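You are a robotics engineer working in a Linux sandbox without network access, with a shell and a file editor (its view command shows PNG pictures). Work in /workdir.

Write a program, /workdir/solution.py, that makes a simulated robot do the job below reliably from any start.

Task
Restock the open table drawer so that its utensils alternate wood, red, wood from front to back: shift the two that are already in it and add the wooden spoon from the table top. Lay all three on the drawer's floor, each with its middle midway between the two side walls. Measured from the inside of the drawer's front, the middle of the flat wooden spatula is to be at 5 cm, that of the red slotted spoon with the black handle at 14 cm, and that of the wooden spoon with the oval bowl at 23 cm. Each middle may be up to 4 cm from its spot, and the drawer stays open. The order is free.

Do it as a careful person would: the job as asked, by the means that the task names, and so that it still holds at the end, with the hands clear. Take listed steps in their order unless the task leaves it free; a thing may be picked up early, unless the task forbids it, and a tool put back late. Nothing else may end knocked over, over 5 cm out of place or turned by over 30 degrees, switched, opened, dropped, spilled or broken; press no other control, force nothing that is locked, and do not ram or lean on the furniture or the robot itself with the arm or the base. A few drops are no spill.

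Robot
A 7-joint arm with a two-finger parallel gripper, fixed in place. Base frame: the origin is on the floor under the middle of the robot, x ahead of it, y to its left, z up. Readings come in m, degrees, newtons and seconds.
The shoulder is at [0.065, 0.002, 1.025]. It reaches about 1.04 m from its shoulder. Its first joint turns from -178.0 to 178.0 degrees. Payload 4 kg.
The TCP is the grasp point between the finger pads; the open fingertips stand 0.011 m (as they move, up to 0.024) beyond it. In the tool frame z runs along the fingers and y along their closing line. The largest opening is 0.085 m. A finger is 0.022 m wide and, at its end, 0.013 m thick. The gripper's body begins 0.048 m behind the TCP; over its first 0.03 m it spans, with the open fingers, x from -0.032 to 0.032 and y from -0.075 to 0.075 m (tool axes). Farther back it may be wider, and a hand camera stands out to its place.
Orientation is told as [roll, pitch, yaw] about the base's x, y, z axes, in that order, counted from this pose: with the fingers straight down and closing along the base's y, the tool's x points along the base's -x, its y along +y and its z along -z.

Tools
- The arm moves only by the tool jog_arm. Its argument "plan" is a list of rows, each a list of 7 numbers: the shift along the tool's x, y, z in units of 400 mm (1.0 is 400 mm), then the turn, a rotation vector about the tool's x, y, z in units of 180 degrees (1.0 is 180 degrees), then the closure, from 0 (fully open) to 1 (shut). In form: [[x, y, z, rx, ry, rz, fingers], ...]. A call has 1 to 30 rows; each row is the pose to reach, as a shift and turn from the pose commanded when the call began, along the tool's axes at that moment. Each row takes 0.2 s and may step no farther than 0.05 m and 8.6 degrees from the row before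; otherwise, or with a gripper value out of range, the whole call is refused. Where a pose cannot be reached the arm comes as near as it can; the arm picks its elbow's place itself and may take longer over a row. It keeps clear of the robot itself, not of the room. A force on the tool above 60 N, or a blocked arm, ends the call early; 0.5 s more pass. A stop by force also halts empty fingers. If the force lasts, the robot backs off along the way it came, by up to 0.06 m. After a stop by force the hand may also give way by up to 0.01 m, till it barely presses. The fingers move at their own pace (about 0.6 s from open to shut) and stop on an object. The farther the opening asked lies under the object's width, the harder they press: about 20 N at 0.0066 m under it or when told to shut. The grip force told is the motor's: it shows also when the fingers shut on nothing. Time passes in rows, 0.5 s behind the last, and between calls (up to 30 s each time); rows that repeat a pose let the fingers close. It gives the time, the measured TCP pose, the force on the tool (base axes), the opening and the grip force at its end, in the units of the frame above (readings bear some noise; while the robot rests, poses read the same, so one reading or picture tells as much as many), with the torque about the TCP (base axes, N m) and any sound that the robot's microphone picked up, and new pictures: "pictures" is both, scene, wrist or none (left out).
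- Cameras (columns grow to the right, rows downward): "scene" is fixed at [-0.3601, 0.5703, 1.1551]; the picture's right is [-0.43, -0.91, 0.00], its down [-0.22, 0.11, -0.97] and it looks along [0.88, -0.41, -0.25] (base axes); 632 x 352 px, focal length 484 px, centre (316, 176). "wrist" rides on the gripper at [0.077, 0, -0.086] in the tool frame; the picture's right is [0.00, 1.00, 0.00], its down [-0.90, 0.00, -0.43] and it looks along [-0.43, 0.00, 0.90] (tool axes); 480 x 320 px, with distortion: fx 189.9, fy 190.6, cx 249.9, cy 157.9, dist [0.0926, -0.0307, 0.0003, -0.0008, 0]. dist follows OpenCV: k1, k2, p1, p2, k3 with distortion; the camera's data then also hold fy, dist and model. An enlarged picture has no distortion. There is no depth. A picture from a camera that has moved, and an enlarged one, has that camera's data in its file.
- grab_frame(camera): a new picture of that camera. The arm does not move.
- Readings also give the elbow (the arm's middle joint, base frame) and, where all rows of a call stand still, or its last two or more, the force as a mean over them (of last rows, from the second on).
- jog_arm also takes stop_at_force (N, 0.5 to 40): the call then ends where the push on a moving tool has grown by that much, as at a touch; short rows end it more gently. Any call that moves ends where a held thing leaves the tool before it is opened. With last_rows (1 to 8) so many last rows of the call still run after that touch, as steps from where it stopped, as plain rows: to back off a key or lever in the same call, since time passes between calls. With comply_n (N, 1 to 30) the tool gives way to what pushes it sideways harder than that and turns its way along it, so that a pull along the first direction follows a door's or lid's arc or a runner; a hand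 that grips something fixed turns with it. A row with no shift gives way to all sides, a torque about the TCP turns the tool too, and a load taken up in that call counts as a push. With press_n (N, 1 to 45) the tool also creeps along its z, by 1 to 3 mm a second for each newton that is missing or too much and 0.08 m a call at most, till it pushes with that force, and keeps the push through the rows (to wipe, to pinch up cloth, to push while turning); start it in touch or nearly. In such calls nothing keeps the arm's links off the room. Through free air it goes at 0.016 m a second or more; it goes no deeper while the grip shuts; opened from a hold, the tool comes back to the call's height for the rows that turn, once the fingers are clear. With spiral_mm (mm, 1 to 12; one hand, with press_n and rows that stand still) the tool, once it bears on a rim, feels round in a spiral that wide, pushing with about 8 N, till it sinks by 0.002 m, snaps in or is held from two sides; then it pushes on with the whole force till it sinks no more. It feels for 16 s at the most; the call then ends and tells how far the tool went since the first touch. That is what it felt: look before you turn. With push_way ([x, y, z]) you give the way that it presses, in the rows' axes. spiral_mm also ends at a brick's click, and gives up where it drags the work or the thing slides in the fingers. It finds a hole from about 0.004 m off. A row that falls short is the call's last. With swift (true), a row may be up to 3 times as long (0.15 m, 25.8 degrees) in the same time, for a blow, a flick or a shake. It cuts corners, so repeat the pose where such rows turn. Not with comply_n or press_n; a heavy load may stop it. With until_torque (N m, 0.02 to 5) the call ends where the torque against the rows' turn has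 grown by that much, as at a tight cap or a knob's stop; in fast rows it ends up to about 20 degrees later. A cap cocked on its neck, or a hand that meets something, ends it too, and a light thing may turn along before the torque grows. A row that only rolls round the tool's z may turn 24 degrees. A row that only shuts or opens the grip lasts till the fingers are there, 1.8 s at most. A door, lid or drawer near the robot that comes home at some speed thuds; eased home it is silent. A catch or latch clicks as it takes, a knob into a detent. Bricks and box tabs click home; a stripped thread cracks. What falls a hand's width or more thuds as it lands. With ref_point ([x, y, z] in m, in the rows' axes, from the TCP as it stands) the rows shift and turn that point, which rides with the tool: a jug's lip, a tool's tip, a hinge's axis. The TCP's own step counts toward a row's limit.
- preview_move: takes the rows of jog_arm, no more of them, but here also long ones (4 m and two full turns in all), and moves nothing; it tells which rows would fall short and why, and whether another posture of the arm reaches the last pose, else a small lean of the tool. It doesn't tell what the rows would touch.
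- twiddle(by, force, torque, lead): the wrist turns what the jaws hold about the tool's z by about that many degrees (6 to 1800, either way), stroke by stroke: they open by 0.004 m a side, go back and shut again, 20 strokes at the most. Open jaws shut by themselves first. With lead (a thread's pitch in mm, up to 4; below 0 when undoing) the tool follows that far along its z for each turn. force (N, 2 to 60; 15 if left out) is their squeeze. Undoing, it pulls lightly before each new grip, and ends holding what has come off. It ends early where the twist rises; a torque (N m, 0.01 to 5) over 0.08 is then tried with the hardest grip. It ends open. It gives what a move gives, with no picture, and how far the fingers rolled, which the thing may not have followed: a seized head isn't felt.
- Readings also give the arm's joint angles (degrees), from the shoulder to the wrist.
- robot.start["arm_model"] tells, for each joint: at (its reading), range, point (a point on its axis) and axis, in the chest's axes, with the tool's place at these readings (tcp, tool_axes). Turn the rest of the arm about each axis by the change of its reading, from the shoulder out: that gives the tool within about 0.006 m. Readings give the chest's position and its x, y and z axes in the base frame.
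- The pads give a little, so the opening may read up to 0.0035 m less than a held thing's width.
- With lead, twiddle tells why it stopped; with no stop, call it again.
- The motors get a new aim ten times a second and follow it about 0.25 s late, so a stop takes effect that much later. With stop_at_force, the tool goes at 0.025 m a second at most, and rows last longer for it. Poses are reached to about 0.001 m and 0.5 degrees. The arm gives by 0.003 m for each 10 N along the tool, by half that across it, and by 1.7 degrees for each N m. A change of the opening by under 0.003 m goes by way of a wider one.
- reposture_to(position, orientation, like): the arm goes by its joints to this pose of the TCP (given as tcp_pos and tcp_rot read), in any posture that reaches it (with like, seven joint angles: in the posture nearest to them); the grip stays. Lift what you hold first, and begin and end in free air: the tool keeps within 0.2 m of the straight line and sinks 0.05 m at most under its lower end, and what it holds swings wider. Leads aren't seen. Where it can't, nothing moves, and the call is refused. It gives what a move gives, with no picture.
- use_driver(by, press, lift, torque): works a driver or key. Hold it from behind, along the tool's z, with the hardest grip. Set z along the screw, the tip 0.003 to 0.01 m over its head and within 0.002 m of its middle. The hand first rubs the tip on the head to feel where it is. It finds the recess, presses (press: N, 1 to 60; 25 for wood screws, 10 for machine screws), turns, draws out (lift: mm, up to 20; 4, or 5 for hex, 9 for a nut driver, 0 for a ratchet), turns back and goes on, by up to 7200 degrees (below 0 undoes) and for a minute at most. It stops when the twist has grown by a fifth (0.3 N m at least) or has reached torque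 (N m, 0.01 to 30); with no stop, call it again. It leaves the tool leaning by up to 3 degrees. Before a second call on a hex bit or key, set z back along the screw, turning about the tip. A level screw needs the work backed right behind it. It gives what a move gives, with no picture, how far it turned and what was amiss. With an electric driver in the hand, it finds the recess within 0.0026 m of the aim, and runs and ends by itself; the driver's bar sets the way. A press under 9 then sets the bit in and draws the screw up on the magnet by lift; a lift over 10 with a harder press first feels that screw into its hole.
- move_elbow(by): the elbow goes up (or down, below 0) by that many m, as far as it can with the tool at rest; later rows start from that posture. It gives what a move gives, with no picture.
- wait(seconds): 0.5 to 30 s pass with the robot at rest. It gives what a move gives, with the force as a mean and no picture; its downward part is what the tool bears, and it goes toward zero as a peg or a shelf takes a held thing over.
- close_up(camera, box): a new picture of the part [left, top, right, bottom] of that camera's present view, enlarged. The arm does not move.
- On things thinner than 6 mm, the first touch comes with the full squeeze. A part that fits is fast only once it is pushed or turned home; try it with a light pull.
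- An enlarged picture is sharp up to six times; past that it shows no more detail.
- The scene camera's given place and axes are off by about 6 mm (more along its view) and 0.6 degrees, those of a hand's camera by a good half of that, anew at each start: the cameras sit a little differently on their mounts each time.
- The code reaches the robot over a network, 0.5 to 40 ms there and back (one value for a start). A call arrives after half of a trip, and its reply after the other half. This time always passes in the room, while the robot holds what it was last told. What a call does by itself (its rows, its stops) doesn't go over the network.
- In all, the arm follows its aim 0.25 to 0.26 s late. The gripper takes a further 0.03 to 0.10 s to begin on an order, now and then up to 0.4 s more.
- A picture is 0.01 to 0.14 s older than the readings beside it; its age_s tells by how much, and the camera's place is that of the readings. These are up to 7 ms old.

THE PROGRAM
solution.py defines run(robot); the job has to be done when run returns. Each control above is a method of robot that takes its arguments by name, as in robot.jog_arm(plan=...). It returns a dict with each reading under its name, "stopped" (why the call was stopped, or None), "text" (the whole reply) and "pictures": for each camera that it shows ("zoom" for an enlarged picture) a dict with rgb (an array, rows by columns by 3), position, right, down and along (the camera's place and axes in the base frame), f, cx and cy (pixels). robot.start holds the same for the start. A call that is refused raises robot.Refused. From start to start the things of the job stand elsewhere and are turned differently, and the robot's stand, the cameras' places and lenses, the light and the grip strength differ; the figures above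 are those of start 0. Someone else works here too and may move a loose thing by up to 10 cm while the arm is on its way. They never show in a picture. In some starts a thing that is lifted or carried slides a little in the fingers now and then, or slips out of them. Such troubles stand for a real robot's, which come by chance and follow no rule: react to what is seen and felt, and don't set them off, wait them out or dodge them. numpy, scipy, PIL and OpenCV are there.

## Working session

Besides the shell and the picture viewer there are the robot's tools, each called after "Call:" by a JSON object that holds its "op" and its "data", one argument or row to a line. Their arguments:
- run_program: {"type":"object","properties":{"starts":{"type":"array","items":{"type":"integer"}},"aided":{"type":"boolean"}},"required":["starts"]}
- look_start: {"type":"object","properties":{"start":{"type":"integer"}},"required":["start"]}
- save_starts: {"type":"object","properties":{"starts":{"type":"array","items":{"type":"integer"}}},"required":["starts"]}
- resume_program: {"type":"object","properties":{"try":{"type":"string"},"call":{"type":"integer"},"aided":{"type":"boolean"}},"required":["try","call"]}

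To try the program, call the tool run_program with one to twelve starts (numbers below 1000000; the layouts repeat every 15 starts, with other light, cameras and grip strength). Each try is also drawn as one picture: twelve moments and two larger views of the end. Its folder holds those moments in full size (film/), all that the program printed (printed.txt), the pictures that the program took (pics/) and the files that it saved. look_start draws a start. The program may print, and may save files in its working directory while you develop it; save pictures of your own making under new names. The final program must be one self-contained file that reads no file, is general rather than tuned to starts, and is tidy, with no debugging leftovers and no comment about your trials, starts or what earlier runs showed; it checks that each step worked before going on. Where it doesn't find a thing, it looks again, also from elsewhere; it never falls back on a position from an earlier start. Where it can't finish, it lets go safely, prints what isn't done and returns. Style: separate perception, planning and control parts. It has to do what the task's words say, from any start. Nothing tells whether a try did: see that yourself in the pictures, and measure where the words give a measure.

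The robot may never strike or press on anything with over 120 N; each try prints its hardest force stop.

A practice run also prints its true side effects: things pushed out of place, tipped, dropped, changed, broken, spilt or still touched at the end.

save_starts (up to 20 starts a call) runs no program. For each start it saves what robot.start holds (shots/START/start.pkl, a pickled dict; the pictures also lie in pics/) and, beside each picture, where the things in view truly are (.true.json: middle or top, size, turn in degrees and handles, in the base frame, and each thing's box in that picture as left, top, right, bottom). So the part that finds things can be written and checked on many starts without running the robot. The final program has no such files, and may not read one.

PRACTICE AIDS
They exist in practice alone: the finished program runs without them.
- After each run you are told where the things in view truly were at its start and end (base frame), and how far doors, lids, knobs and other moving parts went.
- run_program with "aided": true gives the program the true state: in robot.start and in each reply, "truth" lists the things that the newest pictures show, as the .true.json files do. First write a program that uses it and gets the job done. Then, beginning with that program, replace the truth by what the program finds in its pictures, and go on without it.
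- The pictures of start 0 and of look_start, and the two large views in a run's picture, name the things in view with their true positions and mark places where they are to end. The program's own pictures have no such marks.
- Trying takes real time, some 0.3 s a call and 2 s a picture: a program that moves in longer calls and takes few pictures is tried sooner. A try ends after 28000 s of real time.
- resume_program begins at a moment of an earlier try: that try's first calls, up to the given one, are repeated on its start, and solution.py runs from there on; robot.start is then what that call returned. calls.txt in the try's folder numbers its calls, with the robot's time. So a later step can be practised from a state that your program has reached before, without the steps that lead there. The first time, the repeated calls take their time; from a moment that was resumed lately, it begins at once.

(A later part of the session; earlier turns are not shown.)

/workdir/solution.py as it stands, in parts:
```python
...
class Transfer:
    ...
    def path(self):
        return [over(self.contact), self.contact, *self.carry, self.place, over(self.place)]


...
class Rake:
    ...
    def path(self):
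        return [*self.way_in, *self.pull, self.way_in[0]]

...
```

Call:
{"op": "run_program", "data": {
  "starts": [412,413,414,415,416,417,418,419,420,421,422,423]
}}

```text
start 412: the program ran to its end; ended at 267 s after 99 calls; force stops 0; side effects: none; picture: runs/036_start412/film.png
truly, at the start (base frame, m): wooden spatula middle [0.552, 0.276, 0.759], turned -135.0 degrees; spoon drawer top [0.6, 0.228, 0.754], turned -135.0 degrees; slotted spoon middle [0.602, 0.177, 0.765], turned -145.0 degrees; wooden spoon middle [0.599, -0.142, 0.919], turned -135.0 degrees; worn chopping board middle [0.599, -0.142, 0.906], turned -138.0 degrees; non-slip mat middle [0.704, -0.085, 0.901], turned -130.0 degrees; third table drawer middle [0.384, -0.37, 0.782], slid to 0.0 (shut 0.0, open 0.33)
truly, at the end (base frame, m): wooden spatula middle [0.497, 0.33, 0.759], turned -135.0 degrees; spoon drawer top [0.6, 0.228, 0.754], turned -135.0 degrees; slotted spoon middle [0.556, 0.271, 0.765], turned -134.0 degrees; wooden spoon middle [0.616, 0.207, 0.761], turned -134.0 degrees; second table drawer middle [0.558, 0.27, 0.782], slid to 0.33 (shut 0.0, open 0.33)
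truly, parts that move: third table drawer slides from 0 (shut) to 330 (open) mm: 0 at the start, 0 to 0 on the way, 0 at the end; second table drawer slides from 0 (shut) to 330 (open) mm: 330 at the start, 330 to 330 on the way, 330 at the end
Done. Distances from the spots: wooden spatula 0.7 cm, red slotted spoon 0.5 cm, wooden spoon 0.3 cm.

start 413: the program ran to its end; ended at 249 s after 98 calls; force stops 0; side effects: none; picture: runs/036_start413/film.png
truly, at the start (base frame, m): wooden spatula middle [0.587, 0.311, 0.759], turned -135.0 degrees; spoon drawer top [0.635, 0.263, 0.754], turned -135.0 degrees; slotted spoon middle [0.713, 0.207, 0.765], turned -145.0 degrees; wooden spoon middle [0.634, -0.107, 0.919], turned -135.0 degrees
truly, at the end (base frame, m): wooden spatula middle [0.533, 0.367, 0.759], turned -136.0 degrees; spoon drawer top [0.635, 0.263, 0.754], turned -135.0 degrees; slotted spoon middle [0.592, 0.306, 0.765], turned -134.0 degrees; wooden spoon middle [0.652, 0.243, 0.761], turned -135.0 degrees; second table drawer middle [0.593, 0.305, 0.782], slid to 0.33 (shut 0.0, open 0.33)
truly, parts that move: second table drawer slides from 0 (shut) to 330 (open) mm: 330 at the start, 330 to 330 on the way, 330 at the end; third table drawer slides from 0 (shut) to 330 (open) mm: 0 at the start, 0 to 0 on the way, 0 at the end
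Done. Distances from the spots: wooden spatula 0.6 cm, red slotted spoon 0.3 cm, wooden spoon 0.2 cm.

start 414: the program ran to its end; ended at 273 s after 96 calls; force stops 0; side effects: none; picture: runs/036_start414/film.png
truly, at the start (base frame, m): wooden spatula middle [0.395, 0.435, 0.759], turned -90.0 degrees; spoon drawer top [0.463, 0.435, 0.754], turned -90.0 degrees; slotted spoon middle [0.57, 0.458, 0.765], turned 113.0 degrees; wooden spoon middle [0.724, 0.173, 0.919], turned -90.0 degrees
truly, at the end (base frame, m): wooden spatula middle [0.317, 0.435, 0.759], turned -90.0 degrees; spoon drawer top [0.463, 0.435, 0.754], turned -90.0 degrees; slotted spoon middle [0.404, 0.436, 0.765], turned 91.0 degrees; wooden spoon middle [0.49, 0.432, 0.761], turned -90.0 degrees; second table drawer middle [0.404, 0.435, 0.782], slid to 0.33 (shut 0.0, open 0.33)
truly, parts that move: second table drawer slides from 0 (shut) to 330 (open) mm: 330 at the start, 330 to 330 on the way, 330 at the end; third table drawer slides from 0 (shut) to 330 (open) mm: 0 at the start, 0 to 0 on the way, 0 at the end
Done. Distances from the spots: wooden spatula 0.5 cm, red slotted spoon 0.2 cm, wooden spoon 0.2 cm.

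start 415: the program ran to its end; ended at 336 s after 121 calls; force stops 0; side effects: none; picture: runs/036_start415/film.png
truly, at the start (base frame, m): wooden spatula middle [0.495, 0.235, 0.759], turned -90.0 degrees; spoon drawer top [0.563, 0.235, 0.754], turned -90.0 degrees; slotted spoon middle [0.646, 0.258, 0.765], turned 63.0 degrees; wooden spoon middle [0.824, -0.027, 0.919], turned -90.0 degrees; second table drawer middle [0.504, 0.235, 0.782], slid to 0.33 (shut 0.0, open 0.33)
truly, at the end (base frame, m): wooden spatula middle [0.416, 0.236, 0.759], turned -90.0 degrees; spoon drawer top [0.563, 0.235, 0.754], turned -90.0 degrees; slotted spoon middle [0.501, 0.241, 0.765], turned 90.0 degrees; wooden spoon middle [0.589, 0.233, 0.761], turned -90.0 degrees; second table drawer middle [0.504, 0.235, 0.782], slid to 0.33 (shut 0.0, open 0.33)
truly, parts that move: second table drawer slides from 0 (shut) to 330 (open) mm: 330 at the start, 330 to 330 on the way, 330 at the end; third table drawer slides from 0 (shut) to 330 (open) mm: 0 at the start, 0 to 0 on the way, 0 at the end
Done. Distances from the spots: wooden spatula 0.4 cm, red slotted spoon 0.5 cm, wooden spoon 0.3 cm.

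start 416: the program ran to its end; ended at 360 s after 129 calls; force stops 0; side effects: none; picture: runs/036_start416/film.png
truly, at the start (base frame, m): wooden spatula middle [0.587, 0.24, 0.759], turned -135.0 degrees; spoon drawer top [0.635, 0.192, 0.754], turned -135.0 degrees; slotted spoon middle [0.689, 0.151, 0.765], turned 23.0 degrees; wooden spoon middle [0.634, -0.178, 0.919], turned -135.0 degrees; second table drawer middle [0.593, 0.234, 0.782], slid to 0.33 (shut 0.0, open 0.33)
truly, at the end (base frame, m): wooden spatula middle [0.534, 0.291, 0.759], turned -135.0 degrees; spoon drawer top [0.635, 0.192, 0.754], turned -135.0 degrees; slotted spoon middle [0.596, 0.238, 0.765], turned 45.0 degrees; wooden spoon middle [0.656, 0.17, 0.761], turned -134.0 degrees; second table drawer middle [0.593, 0.234, 0.782], slid to 0.33 (shut 0.0, open 0.33)
truly, parts that move: second table drawer slides from 0 (shut) to 330 (open) mm: 330 at the start, 330 to 330 on the way, 330 at the end; third table drawer slides from 0 (shut) to 330 (open) mm: 0 at the start, 0 to 0 on the way, 0 at the end
Looking again: stopped in row 5: the held thing left the tool; the commanded pose is now the measured one
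Done. Distances from the spots: wooden spatula 1.1 cm, red slotted spoon 0.7 cm, wooden spoon 0.4 cm.

start 417: the program ran to its end; ended at 284 s after 97 calls; force stops 0; side effects: none; picture: runs/036_start417/film.png
truly, at the start (base frame, m): wooden spatula middle [0.395, 0.435, 0.759], turned -90.0 degrees; spoon drawer top [0.463, 0.435, 0.754], turned -90.0 degrees; slotted spoon middle [0.54, 0.416, 0.765], turned -91.0 degrees; wooden spoon middle [0.724, 0.173, 0.919], turned -90.0 degrees
truly, at the end (base frame, m): wooden spatula middle [0.321, 0.435, 0.759], turned -90.0 degrees; spoon drawer top [0.463, 0.435, 0.754], turned -90.0 degrees; slotted spoon middle [0.404, 0.434, 0.765], turned -89.0 degrees; wooden spoon middle [0.493, 0.433, 0.761], turned -90.0 degrees; second table drawer middle [0.404, 0.435, 0.782], slid to 0.33 (shut 0.0, open 0.33)
truly, parts that move: second table drawer slides from 0 (shut) to 330 (open) mm: 330 at the start, 330 to 330 on the way, 330 at the end; third table drawer slides from 0 (shut) to 330 (open) mm: 0 at the start, 0 to 0 on the way, 0 at the end
Done. Distances from the spots: wooden spatula 0.9 cm, red slotted spoon 0.2 cm, wooden spoon 0.2 cm.

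start 418: the program ran to its end; ended at 320 s after 116 calls; force stops 0; side effects: none; picture: runs/036_start418/film.png
truly, at the start (base frame, m): wooden spatula middle [0.445, 0.385, 0.759], turned -90.0 degrees; spoon drawer top [0.513, 0.385, 0.754], turned -90.0 degrees; slotted spoon middle [0.615, 0.399, 0.765], turned -71.0 degrees; wooden spoon middle [0.774, 0.123, 0.919], turned -90.0 degrees
truly, at the end (base frame, m): wooden spatula middle [0.371, 0.387, 0.759], turned -90.0 degrees; spoon drawer top [0.513, 0.385, 0.754], turned -90.0 degrees; slotted spoon middle [0.451, 0.384, 0.765], turned -90.0 degrees; wooden spoon middle [0.542, 0.384, 0.761], turned -89.0 degrees; second table drawer middle [0.454, 0.385, 0.782], slid to 0.33 (shut 0.0, open 0.33)
truly, parts that move: second table drawer slides from 0 (shut) to 330 (open) mm: 330 at the start, 330 to 330 on the way, 330 at the end; third table drawer slides from 0 (shut) to 330 (open) mm: 0 at the start, 0 to 0 on the way, 0 at the end
Looking again: stopped in row 9: the held thing left the tool; the commanded pose is now the measured one
Looking again: stopped in row 4: the held thing left the tool; the commanded pose is now the measured one
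Done. Distances from the spots: wooden spatula 1.0 cm, red slotted spoon 0.0 cm, wooden spoon 0.2 cm.

start 419: the program ran to its end; ended at 244 s after 102 calls; force stops 0; side effects: none; picture: runs/036_start419/film.png
truly, at the start (base frame, m): wooden spatula middle [0.145, 0.585, 0.759], turned -90.0 degrees; spoon drawer top [0.213, 0.585, 0.754], turned -90.0 degrees; slotted spoon middle [0.276, 0.623, 0.765], turned 111.0 degrees; wooden spoon middle [0.474, 0.323, 0.919], turned -90.0 degrees; worn chopping board middle [0.474, 0.323, 0.906], turned -93.0 degrees; non-slip mat middle [0.508, 0.438, 0.901], turned -85.0 degrees
truly, at the end (base frame, m): wooden spatula middle [0.062, 0.582, 0.759], turned -98.0 degrees; spoon drawer top [0.213, 0.585, 0.754], turned -90.0 degrees; slotted spoon middle [0.152, 0.584, 0.765], turned 90.0 degrees; wooden spoon middle [0.241, 0.582, 0.761], turned -90.0 degrees; second table drawer middle [0.154, 0.585, 0.782], slid to 0.33 (shut 0.0, open 0.33)
truly, parts that move: second table drawer slides from 0 (shut) to 330 (open) mm: 330 at the start, 330 to 330 on the way, 330 at the end; third table drawer slides from 0 (shut) to 330 (open) mm: 0 at the start, 0 to 0 on the way, 0 at the end
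Looking again: the wooden spatula isn't where it was
Done. Distances from the spots: wooden spatula 0.1 cm, red slotted spoon 0.1 cm, wooden spoon 0.2 cm.

start 420: the program ran to its end; ended at 394 s after 142 calls; force stops 0; side effects: none; picture: runs/036_start420/film.png
truly, at the start (base frame, m): wooden spatula middle [0.396, 0.304, 0.759], turned -45.0 degrees; spoon drawer top [0.444, 0.352, 0.754], turned -45.0 degrees; slotted spoon middle [0.536, 0.439, 0.765], turned -70.0 degrees; wooden spoon middle [0.814, 0.352, 0.919], turned -45.0 degrees; second table drawer middle [0.402, 0.31, 0.782], slid to 0.33 (shut 0.0, open 0.33)
truly, at the end (base frame, m): wooden spatula middle [0.344, 0.251, 0.759], turned -45.0 degrees; spoon drawer top [0.444, 0.352, 0.754], turned -45.0 degrees; slotted spoon middle [0.397, 0.31, 0.765], turned -45.0 degrees; wooden spoon middle [0.463, 0.372, 0.761], turned -46.0 degrees; second table drawer middle [0.402, 0.31, 0.782], slid to 0.33 (shut 0.0, open 0.33)
truly, parts that move: second table drawer slides from 0 (shut) to 330 (open) mm: 330 at the start, 330 to 330 on the way, 330 at the end; third table drawer slides from 0 (shut) to 330 (open) mm: 0 at the start, 0 to 0 on the way, 0 at the end
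Done. Distances from the spots: wooden spatula 0.9 cm, red slotted spoon 0.5 cm, wooden spoon 0.1 cm.

start 421: the program ran to its end; ended at 290 s after 113 calls; force stops 0; side effects: none; picture: runs/036_start421/film.png
truly, at the start (base frame, m): wooden spatula middle [0.587, 0.241, 0.759], turned -135.0 degrees; spoon drawer top [0.635, 0.192, 0.754], turned -135.0 degrees; slotted spoon middle [0.682, 0.143, 0.765], turned -143.0 degrees; wooden spoon middle [0.634, -0.178, 0.919], turned -135.0 degrees
truly, at the end (base frame, m): wooden spatula middle [0.532, 0.294, 0.759], turned -135.0 degrees; spoon drawer top [0.635, 0.192, 0.754], turned -135.0 degrees; slotted spoon middle [0.593, 0.239, 0.765], turned -134.0 degrees; wooden spoon middle [0.652, 0.175, 0.761], turned -134.0 degrees; second table drawer middle [0.593, 0.234, 0.782], slid to 0.33 (shut 0.0, open 0.33)
truly, parts that move: second table drawer slides from 0 (shut) to 330 (open) mm: 330 at the start, 330 to 330 on the way, 330 at the end; third table drawer slides from 0 (shut) to 330 (open) mm: 0 at the start, 0 to 0 on the way, 0 at the end
Looking again: the wooden spatula isn't where it was
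Done. Distances from the spots: wooden spatula 0.8 cm, red slotted spoon 0.5 cm, wooden spoon 0.3 cm.

start 422: the program ran to its end; ended at 312 s after 117 calls; force stops 0; side effects: none; picture: runs/036_start422/film.png
truly, at the start (base frame, m): wooden spatula middle [0.445, 0.311, 0.759], turned -135.0 degrees; spoon drawer top [0.494, 0.263, 0.754], turned -135.0 degrees; slotted spoon middle [0.567, 0.194, 0.765], turned 14.0 degrees; wooden spoon middle [0.493, -0.107, 0.919], turned -135.0 degrees; second table drawer middle [0.452, 0.305, 0.782], slid to 0.33 (shut 0.0, open 0.33)
truly, at the end (base frame, m): wooden spatula middle [0.388, 0.364, 0.759], turned -135.0 degrees; spoon drawer top [0.494, 0.263, 0.754], turned -135.0 degrees; slotted spoon middle [0.453, 0.314, 0.765], turned 46.0 degrees; wooden spoon middle [0.511, 0.243, 0.761], turned -134.0 degrees; second table drawer middle [0.452, 0.305, 0.782], slid to 0.3299 (shut 0.0, open 0.33)
truly, parts that move: second table drawer slides from 0 (shut) to 330 (open) mm: 330 at the start, 329.9 to 330 on the way, 329.9 at the end; third table drawer slides from 0 (shut) to 330 (open) mm: 0 at the start, 0 to 0 on the way, 0 at the end
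Looking again: the wooden spatula isn't where it was
Done. Distances from the spots: wooden spatula 0.6 cm, red slotted spoon 1.1 cm, wooden spoon 0.2 cm.

start 423: the program ran to its end; ended at 277 s after 97 calls; force stops 0; side effects: none; picture: runs/036_start423/film.png
truly, at the start (base frame, m): wooden spatula middle [0.395, 0.535, 0.759], turned -90.0 degrees; spoon drawer top [0.463, 0.535, 0.754], turned -90.0 degrees; slotted spoon middle [0.55, 0.551, 0.765], turned -105.0 degrees; wooden spoon middle [0.724, 0.273, 0.919], turned -90.0 degrees; worn chopping board middle [0.724, 0.273, 0.906], turned -93.0 degrees; non-slip mat middle [0.758, 0.388, 0.901], turned -85.0 degrees
truly, at the end (base frame, m): wooden spatula middle [0.317, 0.535, 0.759], turned -90.0 degrees; spoon drawer top [0.463, 0.535, 0.754], turned -90.0 degrees; slotted spoon middle [0.4, 0.542, 0.765], turned -89.0 degrees; wooden spoon middle [0.49, 0.533, 0.761], turned -90.0 degrees; second table drawer middle [0.404, 0.535, 0.782], slid to 0.33 (shut 0.0, open 0.33)
truly, parts that move: second table drawer slides from 0 (shut) to 330 (open) mm: 330 at the start, 330 to 330 on the way, 330 at the end; third table drawer slides from 0 (shut) to 330 (open) mm: 0 at the start, 0 to 0 on the way, 0 at the end
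Done. Distances from the spots: wooden spatula 0.6 cm, red slotted spoon 1.0 cm, wooden spoon 0.1 cm.
```

```bash
cd /workdir && cat > dev/check_truth.py <<'EOF'
import numpy as np,sys
def check(rows):
    for n,top,yaw,*us in rows:
        a=np.radians(yaw+90); x=np.array([np.cos(a),np.sin(a)]); o=np.array(top)-.2*x
        print(n,[round(100*float(np.linalg.norm(np.array(u)-(o+d*x))),1) for u,d in zip(us,(.05,.14,.23))])
if __name__=='__main__':
  check([(412,(.6,.228),-135,(.497,.33),(.556,.271),(.616,.207)),(413,(.635,.263),-135,(.533,.367),(.592,.306),(.652,.243)),
  (414,(.463,.435),-90,(.317,.435),(.404,.436),(.49,.432)),(415,(.563,.235),-90,(.416,.236),(.501,.241),(.589,.233)),
  (416,(.635,.192),-135,(.534,.291),(.596,.238),(.656,.17)),(417,(.463,.435),-90,(.321,.435),(.404,.434),(.493,.433)),
  (418,(.513,.385),-90,(.371,.387),(.451,.384),(.542,.384)),(419,(.213,.585),-90,(.062,.582),(.152,.584),(.241,.582)),
  (420,(.444,.352),-45,(.344,.251),(.397,.31),(.463,.372)),(421,(.635,.192),-135,(.532,.294),(.593,.239),(.652,.175)),
  (422,(.494,.263),-135,(.388,.364),(.453,.314),(.511,.243)),(423,(.463,.535),-90,(.317,.535),(.4,.542),(.49,.533))])
EOF
python3 dev/check_truth.py; cmp solution.py dev/final_v5.py && echo same
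```

```text
412 [0.5, 0.2, 0.5]
413 [0.5, 0.1, 0.4]
414 [0.4, 0.1, 0.4]
415 [0.3, 0.6, 0.4]
416 [0.9, 0.5, 0.1]
417 [0.8, 0.1, 0.2]
418 [0.8, 0.2, 0.1]
419 [0.3, 0.1, 0.4]
420 [0.8, 0.5, 0.3]
421 [0.5, 0.5, 0.6]
422 [0.5, 0.9, 0.4]
423 [0.4, 0.8, 0.4]
same
```

View /workdir/runs/036_start418/film.png

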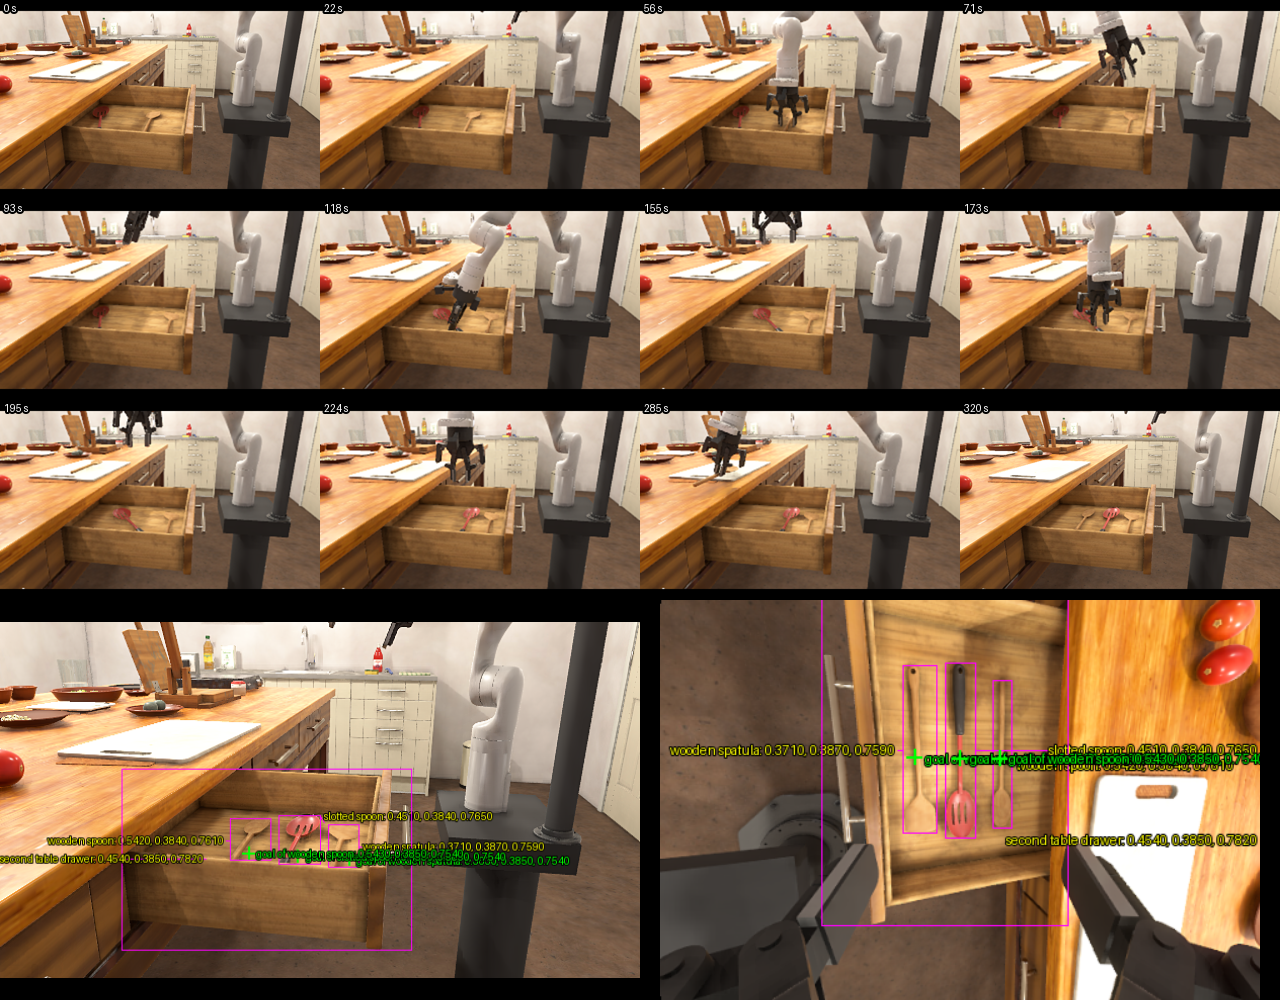

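Call:
{"op": "run_program", "data": {
  "starts": [424,425,426,427,428,429,430,431,432,433,434,435]
}}

```text
start 424: the program ran to its end; ended at 304 s after 124 calls; force stops 0; side effects: none; picture: runs/037_start424/film.png
truly, at the start (base frame, m): wooden spatula middle [0.685, -0.245, 0.759], turned -180.0 degrees; spoon drawer top [0.685, -0.313, 0.754], turned -180.0 degrees; slotted spoon middle [0.672, -0.378, 0.765], turned -166.0 degrees; wooden spoon middle [0.423, -0.574, 0.919], turned 180.0 degrees; worn chopping board middle [0.423, -0.574, 0.906], turned 177.0 degrees; non-slip mat middle [0.538, -0.608, 0.901], turned -175.0 degrees
truly, at the end (base frame, m): wooden spatula middle [0.684, -0.168, 0.759], turned 179.0 degrees; spoon drawer top [0.685, -0.313, 0.754], turned -180.0 degrees; slotted spoon middle [0.68, -0.254, 0.765], turned -180.0 degrees; wooden spoon middle [0.682, -0.341, 0.761], turned -180.0 degrees; second table drawer middle [0.685, -0.254, 0.782], slid to 0.33 (shut 0.0, open 0.33)
truly, parts that move: second table drawer slides from 0 (shut) to 330 (open) mm: 330 at the start, 330 to 330 on the way, 330 at the end; third table drawer slides from 0 (shut) to 330 (open) mm: 0 at the start, 0 to 0 on the way, 0 at the end
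Looking again: stopped in row 4: the held thing left the tool; the commanded pose is now the measured one
Done. Distances from the spots: wooden spatula 0.6 cm, red slotted spoon 0.1 cm, wooden spoon 0.2 cm.

start 425: the program ran to its end; ended at 267 s after 97 calls; force stops 0; side effects: none; picture: runs/037_start425/film.png
truly, at the start (base frame, m): wooden spatula middle [0.293, 0.545, 0.759], turned -72.0 degrees; spoon drawer top [0.363, 0.535, 0.754], turned -90.0 degrees; slotted spoon middle [0.465, 0.516, 0.765], turned -76.0 degrees; wooden spoon middle [0.624, 0.273, 0.919], turned -90.0 degrees; worn chopping board middle [0.624, 0.273, 0.906], turned -93.0 degrees; non-slip mat middle [0.658, 0.388, 0.901], turned -85.0 degrees
truly, at the end (base frame, m): wooden spatula middle [0.217, 0.533, 0.759], turned -90.0 degrees; spoon drawer top [0.363, 0.535, 0.754], turned -90.0 degrees; slotted spoon middle [0.302, 0.533, 0.765], turned -90.0 degrees; wooden spoon middle [0.388, 0.535, 0.761], turned -90.0 degrees; second table drawer middle [0.304, 0.535, 0.782], slid to 0.33 (shut 0.0, open 0.33)
truly, parts that move: second table drawer slides from 0 (shut) to 330 (open) mm: 330 at the start, 330 to 330 on the way, 330 at the end; third table drawer slides from 0 (shut) to 330 (open) mm: 0 at the start, 0 to 0 on the way, 0 at the end
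Done. Distances from the spots: wooden spatula 0.5 cm, red slotted spoon 0.2 cm, wooden spoon 0.4 cm.

start 426: the program ran to its end; ended at 249 s after 105 calls; force stops 0; side effects: none; picture: runs/037_start426/film.png
truly, at the start (base frame, m): wooden spatula middle [0.195, 0.585, 0.759], turned -90.0 degrees; spoon drawer top [0.263, 0.585, 0.754], turned -90.0 degrees; slotted spoon middle [0.359, 0.597, 0.765], turned 93.0 degrees; wooden spoon middle [0.524, 0.323, 0.919], turned -90.0 degrees; second table drawer middle [0.204, 0.585, 0.782], slid to 0.33 (shut 0.0, open 0.33); worn chopping board middle [0.524, 0.323, 0.906], turned -93.0 degrees; non-slip mat middle [0.558, 0.438, 0.901], turned -85.0 degrees
truly, at the end (base frame, m): wooden spatula middle [0.114, 0.584, 0.759], turned -91.0 degrees; spoon drawer top [0.263, 0.585, 0.754], turned -90.0 degrees; slotted spoon middle [0.202, 0.586, 0.765], turned 90.0 degrees; wooden spoon middle [0.289, 0.584, 0.761], turned -89.0 degrees; second table drawer middle [0.204, 0.585, 0.782], slid to 0.33 (shut 0.0, open 0.33)
truly, parts that move: second table drawer slides from 0 (shut) to 330 (open) mm: 330 at the start, 330 to 330 on the way, 330 at the end; third table drawer slides from 0 (shut) to 330 (open) mm: 0 at the start, 0 to 0 on the way, 0 at the end
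Done. Distances from the spots: wooden spatula 0.3 cm, red slotted spoon 0.3 cm, wooden spoon 0.2 cm.

start 427: the program ran to its end; ended at 268 s after 100 calls; force stops 0; side effects: none; picture: runs/037_start427/film.png
truly, at the start (base frame, m): wooden spatula middle [0.551, 0.276, 0.759], turned -135.0 degrees; spoon drawer top [0.6, 0.228, 0.754], turned -135.0 degrees; slotted spoon middle [0.602, 0.178, 0.765], turned -145.0 degrees; wooden spoon middle [0.599, -0.142, 0.919], turned -135.0 degrees; worn chopping board middle [0.599, -0.142, 0.906], turned -138.0 degrees; non-slip mat middle [0.704, -0.085, 0.901], turned -130.0 degrees; third table drawer middle [0.384, -0.37, 0.782], slid to 0.0 (shut 0.0, open 0.33)
truly, at the end (base frame, m): wooden spatula middle [0.498, 0.332, 0.759], turned -135.0 degrees; spoon drawer top [0.6, 0.228, 0.754], turned -135.0 degrees; slotted spoon middle [0.556, 0.269, 0.765], turned -133.0 degrees; wooden spoon middle [0.616, 0.208, 0.761], turned -134.0 degrees; second table drawer middle [0.558, 0.27, 0.782], slid to 0.33 (shut 0.0, open 0.33)
truly, parts that move: third table drawer slides from 0 (shut) to 330 (open) mm: 0 at the start, 0 to 0 on the way, 0 at the end; second table drawer slides from 0 (shut) to 330 (open) mm: 330 at the start, 330 to 330 on the way, 330 at the end
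Done. Distances from the spots: wooden spatula 0.6 cm, red slotted spoon 0.1 cm, wooden spoon 0.5 cm.

start 428: the program ran to its end; ended at 278 s after 109 calls; force stops 0; side effects: none; picture: runs/037_start428/film.png
truly, at the start (base frame, m): wooden spatula middle [0.587, 0.311, 0.759], turned -135.0 degrees; spoon drawer top [0.635, 0.263, 0.754], turned -135.0 degrees; slotted spoon middle [0.713, 0.207, 0.765], turned -145.0 degrees; wooden spoon middle [0.634, -0.107, 0.919], turned -135.0 degrees
truly, at the end (base frame, m): wooden spatula middle [0.529, 0.364, 0.759], turned -135.0 degrees; spoon drawer top [0.635, 0.263, 0.754], turned -135.0 degrees; slotted spoon middle [0.589, 0.305, 0.765], turned -134.0 degrees; wooden spoon middle [0.652, 0.244, 0.761], turned -134.0 degrees; second table drawer middle [0.593, 0.305, 0.782], slid to 0.33 (shut 0.0, open 0.33)
truly, parts that move: second table drawer slides from 0 (shut) to 330 (open) mm: 330 at the start, 330 to 330 on the way, 330 at the end; third table drawer slides from 0 (shut) to 330 (open) mm: 0 at the start, 0 to 0 on the way, 0 at the end
Looking again: a finger came down on something
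Done. Distances from the spots: wooden spatula 0.6 cm, red slotted spoon 0.1 cm, wooden spoon 0.2 cm.

start 429: the program ran to its end; ended at 327 s after 120 calls; force stops 0; side effects: none; picture: runs/037_start429/film.png
truly, at the start (base frame, m): wooden spatula middle [0.395, 0.435, 0.759], turned -90.0 degrees; spoon drawer top [0.463, 0.435, 0.754], turned -90.0 degrees; slotted spoon middle [0.57, 0.458, 0.765], turned 113.0 degrees; wooden spoon middle [0.724, 0.173, 0.919], turned -90.0 degrees; worn chopping board middle [0.724, 0.173, 0.906], turned -93.0 degrees; non-slip mat middle [0.758, 0.288, 0.901], turned -85.0 degrees
truly, at the end (base frame, m): wooden spatula middle [0.32, 0.435, 0.759], turned -91.0 degrees; spoon drawer top [0.463, 0.435, 0.754], turned -90.0 degrees; slotted spoon middle [0.401, 0.435, 0.765], turned 90.0 degrees; wooden spoon middle [0.49, 0.433, 0.761], turned -90.0 degrees; second table drawer middle [0.404, 0.435, 0.782], slid to 0.33 (shut 0.0, open 0.33)
truly, parts that move: second table drawer slides from 0 (shut) to 330 (open) mm: 330 at the start, 330 to 330 on the way, 330 at the end; third table drawer slides from 0 (shut) to 330 (open) mm: 0 at the start, 0 to 0 on the way, 0 at the end
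Looking again: the wooden spoon isn't where it was
Done. Distances from the spots: wooden spatula 0.8 cm, red slotted spoon 0.3 cm, wooden spoon 0.1 cm.

start 430: the program ran to its end; ended at 383 s after 136 calls; force stops 0; side effects: none; picture: runs/037_start430/film.png
truly, at the start (base frame, m): wooden spatula middle [0.495, 0.235, 0.759], turned -90.0 degrees; spoon drawer top [0.563, 0.235, 0.754], turned -90.0 degrees; slotted spoon middle [0.646, 0.258, 0.765], turned 63.0 degrees; wooden spoon middle [0.824, -0.027, 0.919], turned -90.0 degrees; second table drawer middle [0.504, 0.235, 0.782], slid to 0.33 (shut 0.0, open 0.33)
truly, at the end (base frame, m): wooden spatula middle [0.421, 0.235, 0.759], turned -89.0 degrees; spoon drawer top [0.563, 0.235, 0.754], turned -90.0 degrees; slotted spoon middle [0.502, 0.238, 0.765], turned 91.0 degrees; wooden spoon middle [0.59, 0.236, 0.761], turned -90.0 degrees; second table drawer middle [0.504, 0.235, 0.782], slid to 0.33 (shut 0.0, open 0.33)
truly, parts that move: second table drawer slides from 0 (shut) to 330 (open) mm: 330 at the start, 330 to 330 on the way, 330 at the end; third table drawer slides from 0 (shut) to 330 (open) mm: 0 at the start, 0 to 0 on the way, 0 at the end
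Looking again: stopped in row 13: the held thing left the tool; the commanded pose is now the measured one
Done. Distances from the spots: wooden spatula 0.8 cm, red slotted spoon 0.2 cm, wooden spoon 0.2 cm.

start 431: the program ran to its end; ended at 264 s after 98 calls; force stops 0; side effects: none; picture: runs/037_start431/film.png
truly, at the start (base frame, m): wooden spatula middle [0.587, 0.24, 0.759], turned -135.0 degrees; spoon drawer top [0.635, 0.192, 0.754], turned -135.0 degrees; slotted spoon middle [0.689, 0.151, 0.765], turned 23.0 degrees; wooden spoon middle [0.634, -0.178, 0.919], turned -135.0 degrees; worn chopping board middle [0.634, -0.178, 0.906], turned -138.0 degrees
truly, at the end (base frame, m): wooden spatula middle [0.532, 0.292, 0.759], turned -135.0 degrees; spoon drawer top [0.635, 0.192, 0.754], turned -135.0 degrees; slotted spoon middle [0.59, 0.238, 0.765], turned 46.0 degrees; wooden spoon middle [0.652, 0.173, 0.761], turned -134.0 degrees; second table drawer middle [0.593, 0.234, 0.782], slid to 0.33 (shut 0.0, open 0.33)
truly, parts that move: second table drawer slides from 0 (shut) to 330 (open) mm: 330 at the start, 330 to 330 on the way, 330 at the end; third table drawer slides from 0 (shut) to 330 (open) mm: 0 at the start, 0 to 0 on the way, 0 at the end
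Done. Distances from the spots: wooden spatula 0.8 cm, red slotted spoon 0.3 cm, wooden spoon 0.2 cm.

start 432: the program ran to its end; ended at 385 s after 148 calls; force stops 0; side effects: none; picture: runs/037_start432/film.png
truly, at the start (base frame, m): wooden spatula middle [0.395, 0.435, 0.759], turned -90.0 degrees; spoon drawer top [0.463, 0.435, 0.754], turned -90.0 degrees; slotted spoon middle [0.54, 0.416, 0.765], turned -91.0 degrees; wooden spoon middle [0.724, 0.173, 0.919], turned -90.0 degrees; worn chopping board middle [0.724, 0.173, 0.906], turned -93.0 degrees
truly, at the end (base frame, m): wooden spatula middle [0.316, 0.435, 0.759], turned -90.0 degrees; spoon drawer top [0.463, 0.435, 0.754], turned -90.0 degrees; slotted spoon middle [0.4, 0.435, 0.765], turned -90.0 degrees; wooden spoon middle [0.493, 0.435, 0.761], turned -90.0 degrees; second table drawer middle [0.404, 0.435, 0.782], slid to 0.33 (shut 0.0, open 0.33)
truly, parts that move: second table drawer slides from 0 (shut) to 330 (open) mm: 330 at the start, 329.9 to 330 on the way, 330 at the end; third table drawer slides from 0 (shut) to 330 (open) mm: 0 at the start, 0 to 0 on the way, 0 at the end
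Looking again: stopped in row 12: the held thing left the tool; the commanded pose is now the measured one
Looking again: stopped in row 6: the held thing left the tool; the commanded pose is now the measured one
Done. Distances from the spots: wooden spatula 0.5 cm, red slotted spoon 0.2 cm, wooden spoon 0.2 cm.

start 433: the program ran to its end; ended at 316 s after 114 calls; force stops 0; side effects: none; picture: runs/037_start433/film.png
truly, at the start (base frame, m): wooden spatula middle [0.445, 0.385, 0.759], turned -90.0 degrees; spoon drawer top [0.513, 0.385, 0.754], turned -90.0 degrees; slotted spoon middle [0.615, 0.399, 0.765], turned -71.0 degrees; wooden spoon middle [0.774, 0.123, 0.919], turned -90.0 degrees
truly, at the end (base frame, m): wooden spatula middle [0.368, 0.383, 0.759], turned -91.0 degrees; spoon drawer top [0.513, 0.385, 0.754], turned -90.0 degrees; slotted spoon middle [0.452, 0.383, 0.765], turned -90.0 degrees; wooden spoon middle [0.541, 0.383, 0.761], turned -90.0 degrees; second table drawer middle [0.454, 0.385, 0.782], slid to 0.33 (shut 0.0, open 0.33)
truly, parts that move: second table drawer slides from 0 (shut) to 330 (open) mm: 330 at the start, 330 to 330 on the way, 330 at the end; third table drawer slides from 0 (shut) to 330 (open) mm: 0 at the start, 0 to 0 on the way, 0 at the end
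Looking again: the wooden spatula isn't where it was
Done. Distances from the spots: wooden spatula 0.6 cm, red slotted spoon 0.1 cm, wooden spoon 0.1 cm.

start 434: the program ran to its end; ended at 248 s after 105 calls; force stops 0; side effects: none; picture: runs/037_start434/film.png
truly, at the start (base frame, m): wooden spatula middle [0.145, 0.585, 0.759], turned -90.0 degrees; spoon drawer top [0.213, 0.585, 0.754], turned -90.0 degrees; slotted spoon middle [0.276, 0.623, 0.765], turned 111.0 degrees; wooden spoon middle [0.474, 0.323, 0.919], turned -90.0 degrees; worn chopping board middle [0.474, 0.323, 0.906], turned -93.0 degrees; non-slip mat middle [0.508, 0.438, 0.901], turned -85.0 degrees
truly, at the end (base frame, m): wooden spatula middle [0.068, 0.583, 0.759], turned -90.0 degrees; spoon drawer top [0.213, 0.585, 0.754], turned -90.0 degrees; slotted spoon middle [0.152, 0.583, 0.765], turned 90.0 degrees; wooden spoon middle [0.239, 0.583, 0.761], turned -90.0 degrees; second table drawer middle [0.154, 0.585, 0.782], slid to 0.33 (shut 0.0, open 0.33)
truly, parts that move: second table drawer slides from 0 (shut) to 330 (open) mm: 330 at the start, 330 to 330 on the way, 330 at the end; third table drawer slides from 0 (shut) to 330 (open) mm: 0 at the start, 0 to 0 on the way, 0 at the end
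Done. Distances from the spots: wooden spatula 0.6 cm, red slotted spoon 0.1 cm, wooden spoon 0.4 cm.

start 435: the program ran to its end; ended at 340 s after 121 calls; force stops 0; side effects: none; picture: runs/037_start435/film.png
truly, at the start (base frame, m): wooden spatula middle [0.396, 0.304, 0.759], turned -45.0 degrees; spoon drawer top [0.444, 0.352, 0.754], turned -45.0 degrees; slotted spoon middle [0.536, 0.439, 0.765], turned -70.0 degrees; wooden spoon middle [0.814, 0.352, 0.919], turned -45.0 degrees; second table drawer middle [0.402, 0.31, 0.782], slid to 0.33 (shut 0.0, open 0.33)
truly, at the end (base frame, m): wooden spatula middle [0.34, 0.249, 0.759], turned -45.0 degrees; spoon drawer top [0.444, 0.352, 0.754], turned -45.0 degrees; slotted spoon middle [0.4, 0.311, 0.765], turned -45.0 degrees; wooden spoon middle [0.463, 0.373, 0.761], turned -45.0 degrees; second table drawer middle [0.402, 0.31, 0.782], slid to 0.33 (shut 0.0, open 0.33)
truly, parts that move: second table drawer slides from 0 (shut) to 330 (open) mm: 330 at the start, 330 to 330 on the way, 330 at the end; third table drawer slides from 0 (shut) to 330 (open) mm: 0 at the start, 0 to 0 on the way, 0 at the end
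Done. Distances from the spots: wooden spatula 0.4 cm, red slotted spoon 0.2 cm, wooden spoon 0.1 cm.
```

```bash
cd /workdir && python3 - <<'EOF'
import sys; sys.path.insert(0,'dev')
from check_truth import check
check([(424,(.685,-.313),-180,(.684,-.168),(.68,-.254),(.682,-.341)),(425,(.363,.535),-90,(.217,.533),(.302,.533),(.388,.535)),
(426,(.263,.585),-90,(.114,.584),(.202,.586),(.289,.584)),(427,(.6,.228),-135,(.498,.332),(.556,.269),(.616,.208)),
(428,(.635,.263),-135,(.529,.364),(.589,.305),(.652,.244)),(429,(.463,.435),-90,(.32,.435),(.401,.435),(.49,.433)),
(430,(.563,.235),-90,(.421,.235),(.502,.238),(.59,.236)),(431,(.635,.192),-135,(.532,.292),(.59,.238),(.652,.173)),
(432,(.463,.435),-90,(.316,.435),(.4,.435),(.493,.435)),(433,(.513,.385),-90,(.368,.383),(.452,.383),(.541,.383)),
(434,(.213,.585),-90,(.068,.583),(.152,.583),(.239,.583)),(435,(.444,.352),-45,(.34,.249),(.4,.311),(.463,.373))])
EOF
cmp solution.py dev/final_v5.py && cmp solution.py runs/037_start435/solution.py && echo "final file is the one that ran"
cat runs/03[67]*/printed.txt | grep "Looking" | cut -c1-200 | sed 's/row [0-9]*/row/' | sort | uniq -c; grep -l "left the tool" runs/03[67]*/printed.txt | wc -l
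grep -niE "start [0-9]|trial|layout|debug|todo|earlier run" solution.py
```

```text
424 [0.5, 0.5, 0.4]
425 [0.4, 0.2, 0.5]
426 [0.1, 0.1, 0.4]
427 [0.5, 0.2, 0.5]
428 [0.5, 0.4, 0.5]
429 [0.7, 0.2, 0.4]
430 [0.8, 0.3, 0.3]
431 [0.7, 0.4, 0.5]
432 [0.3, 0.3, 0.0]
433 [0.5, 0.2, 0.3]
434 [0.5, 0.2, 0.4]
435 [0.4, 0.2, 0.2]
final file is the one that ran
      1 Looking again: a finger came down on something
      7 Looking again: stopped in row: the held thing left the tool; the commanded pose is now the measured one
      4 Looking again: the wooden spatula isn't where it was
      1 Looking again: the wooden spoon isn't where it was
5
```

View /workdir/runs/037_start432/film.png

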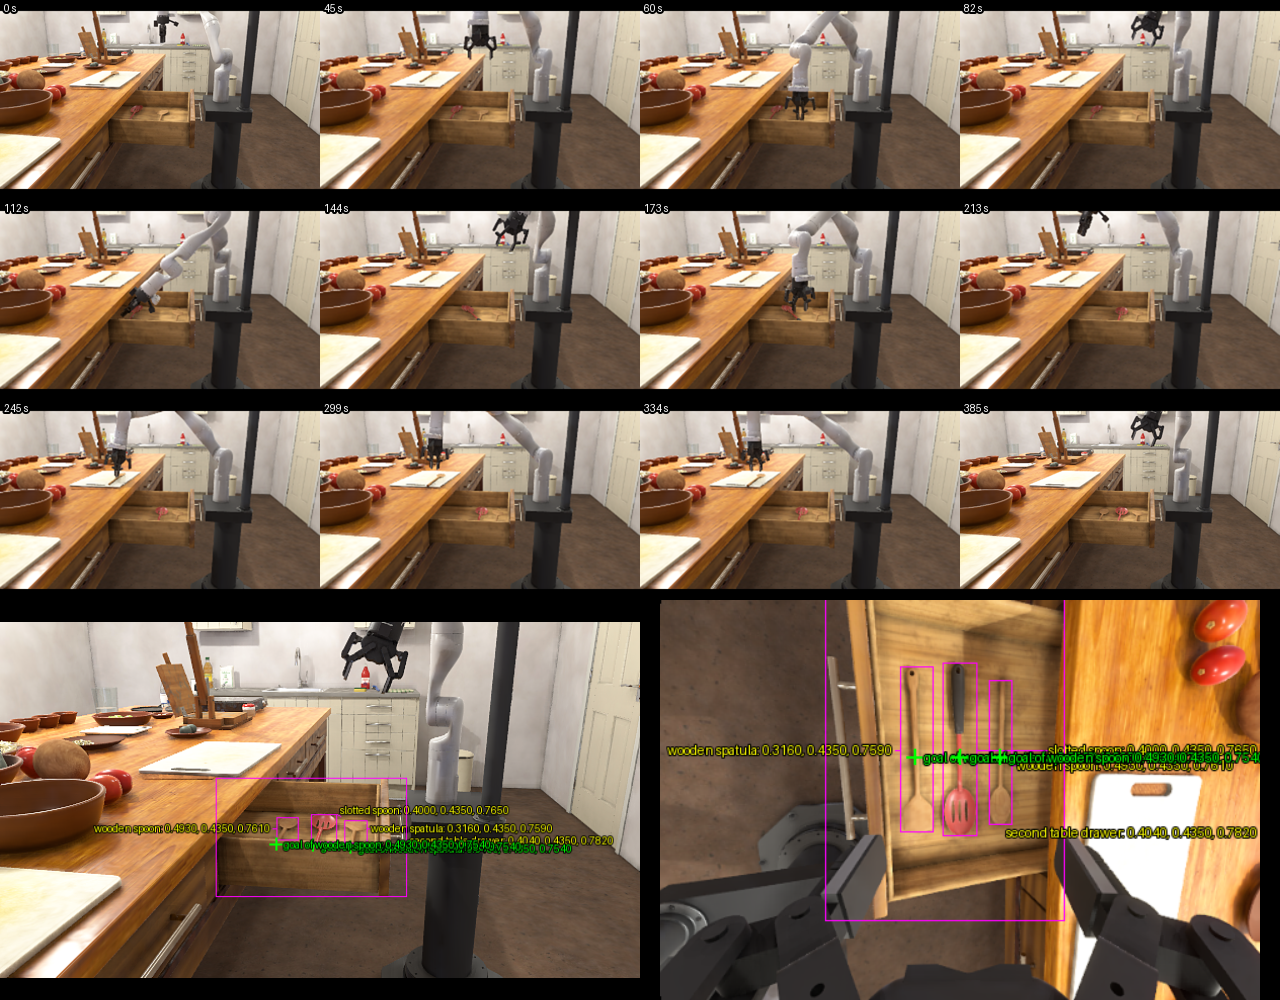

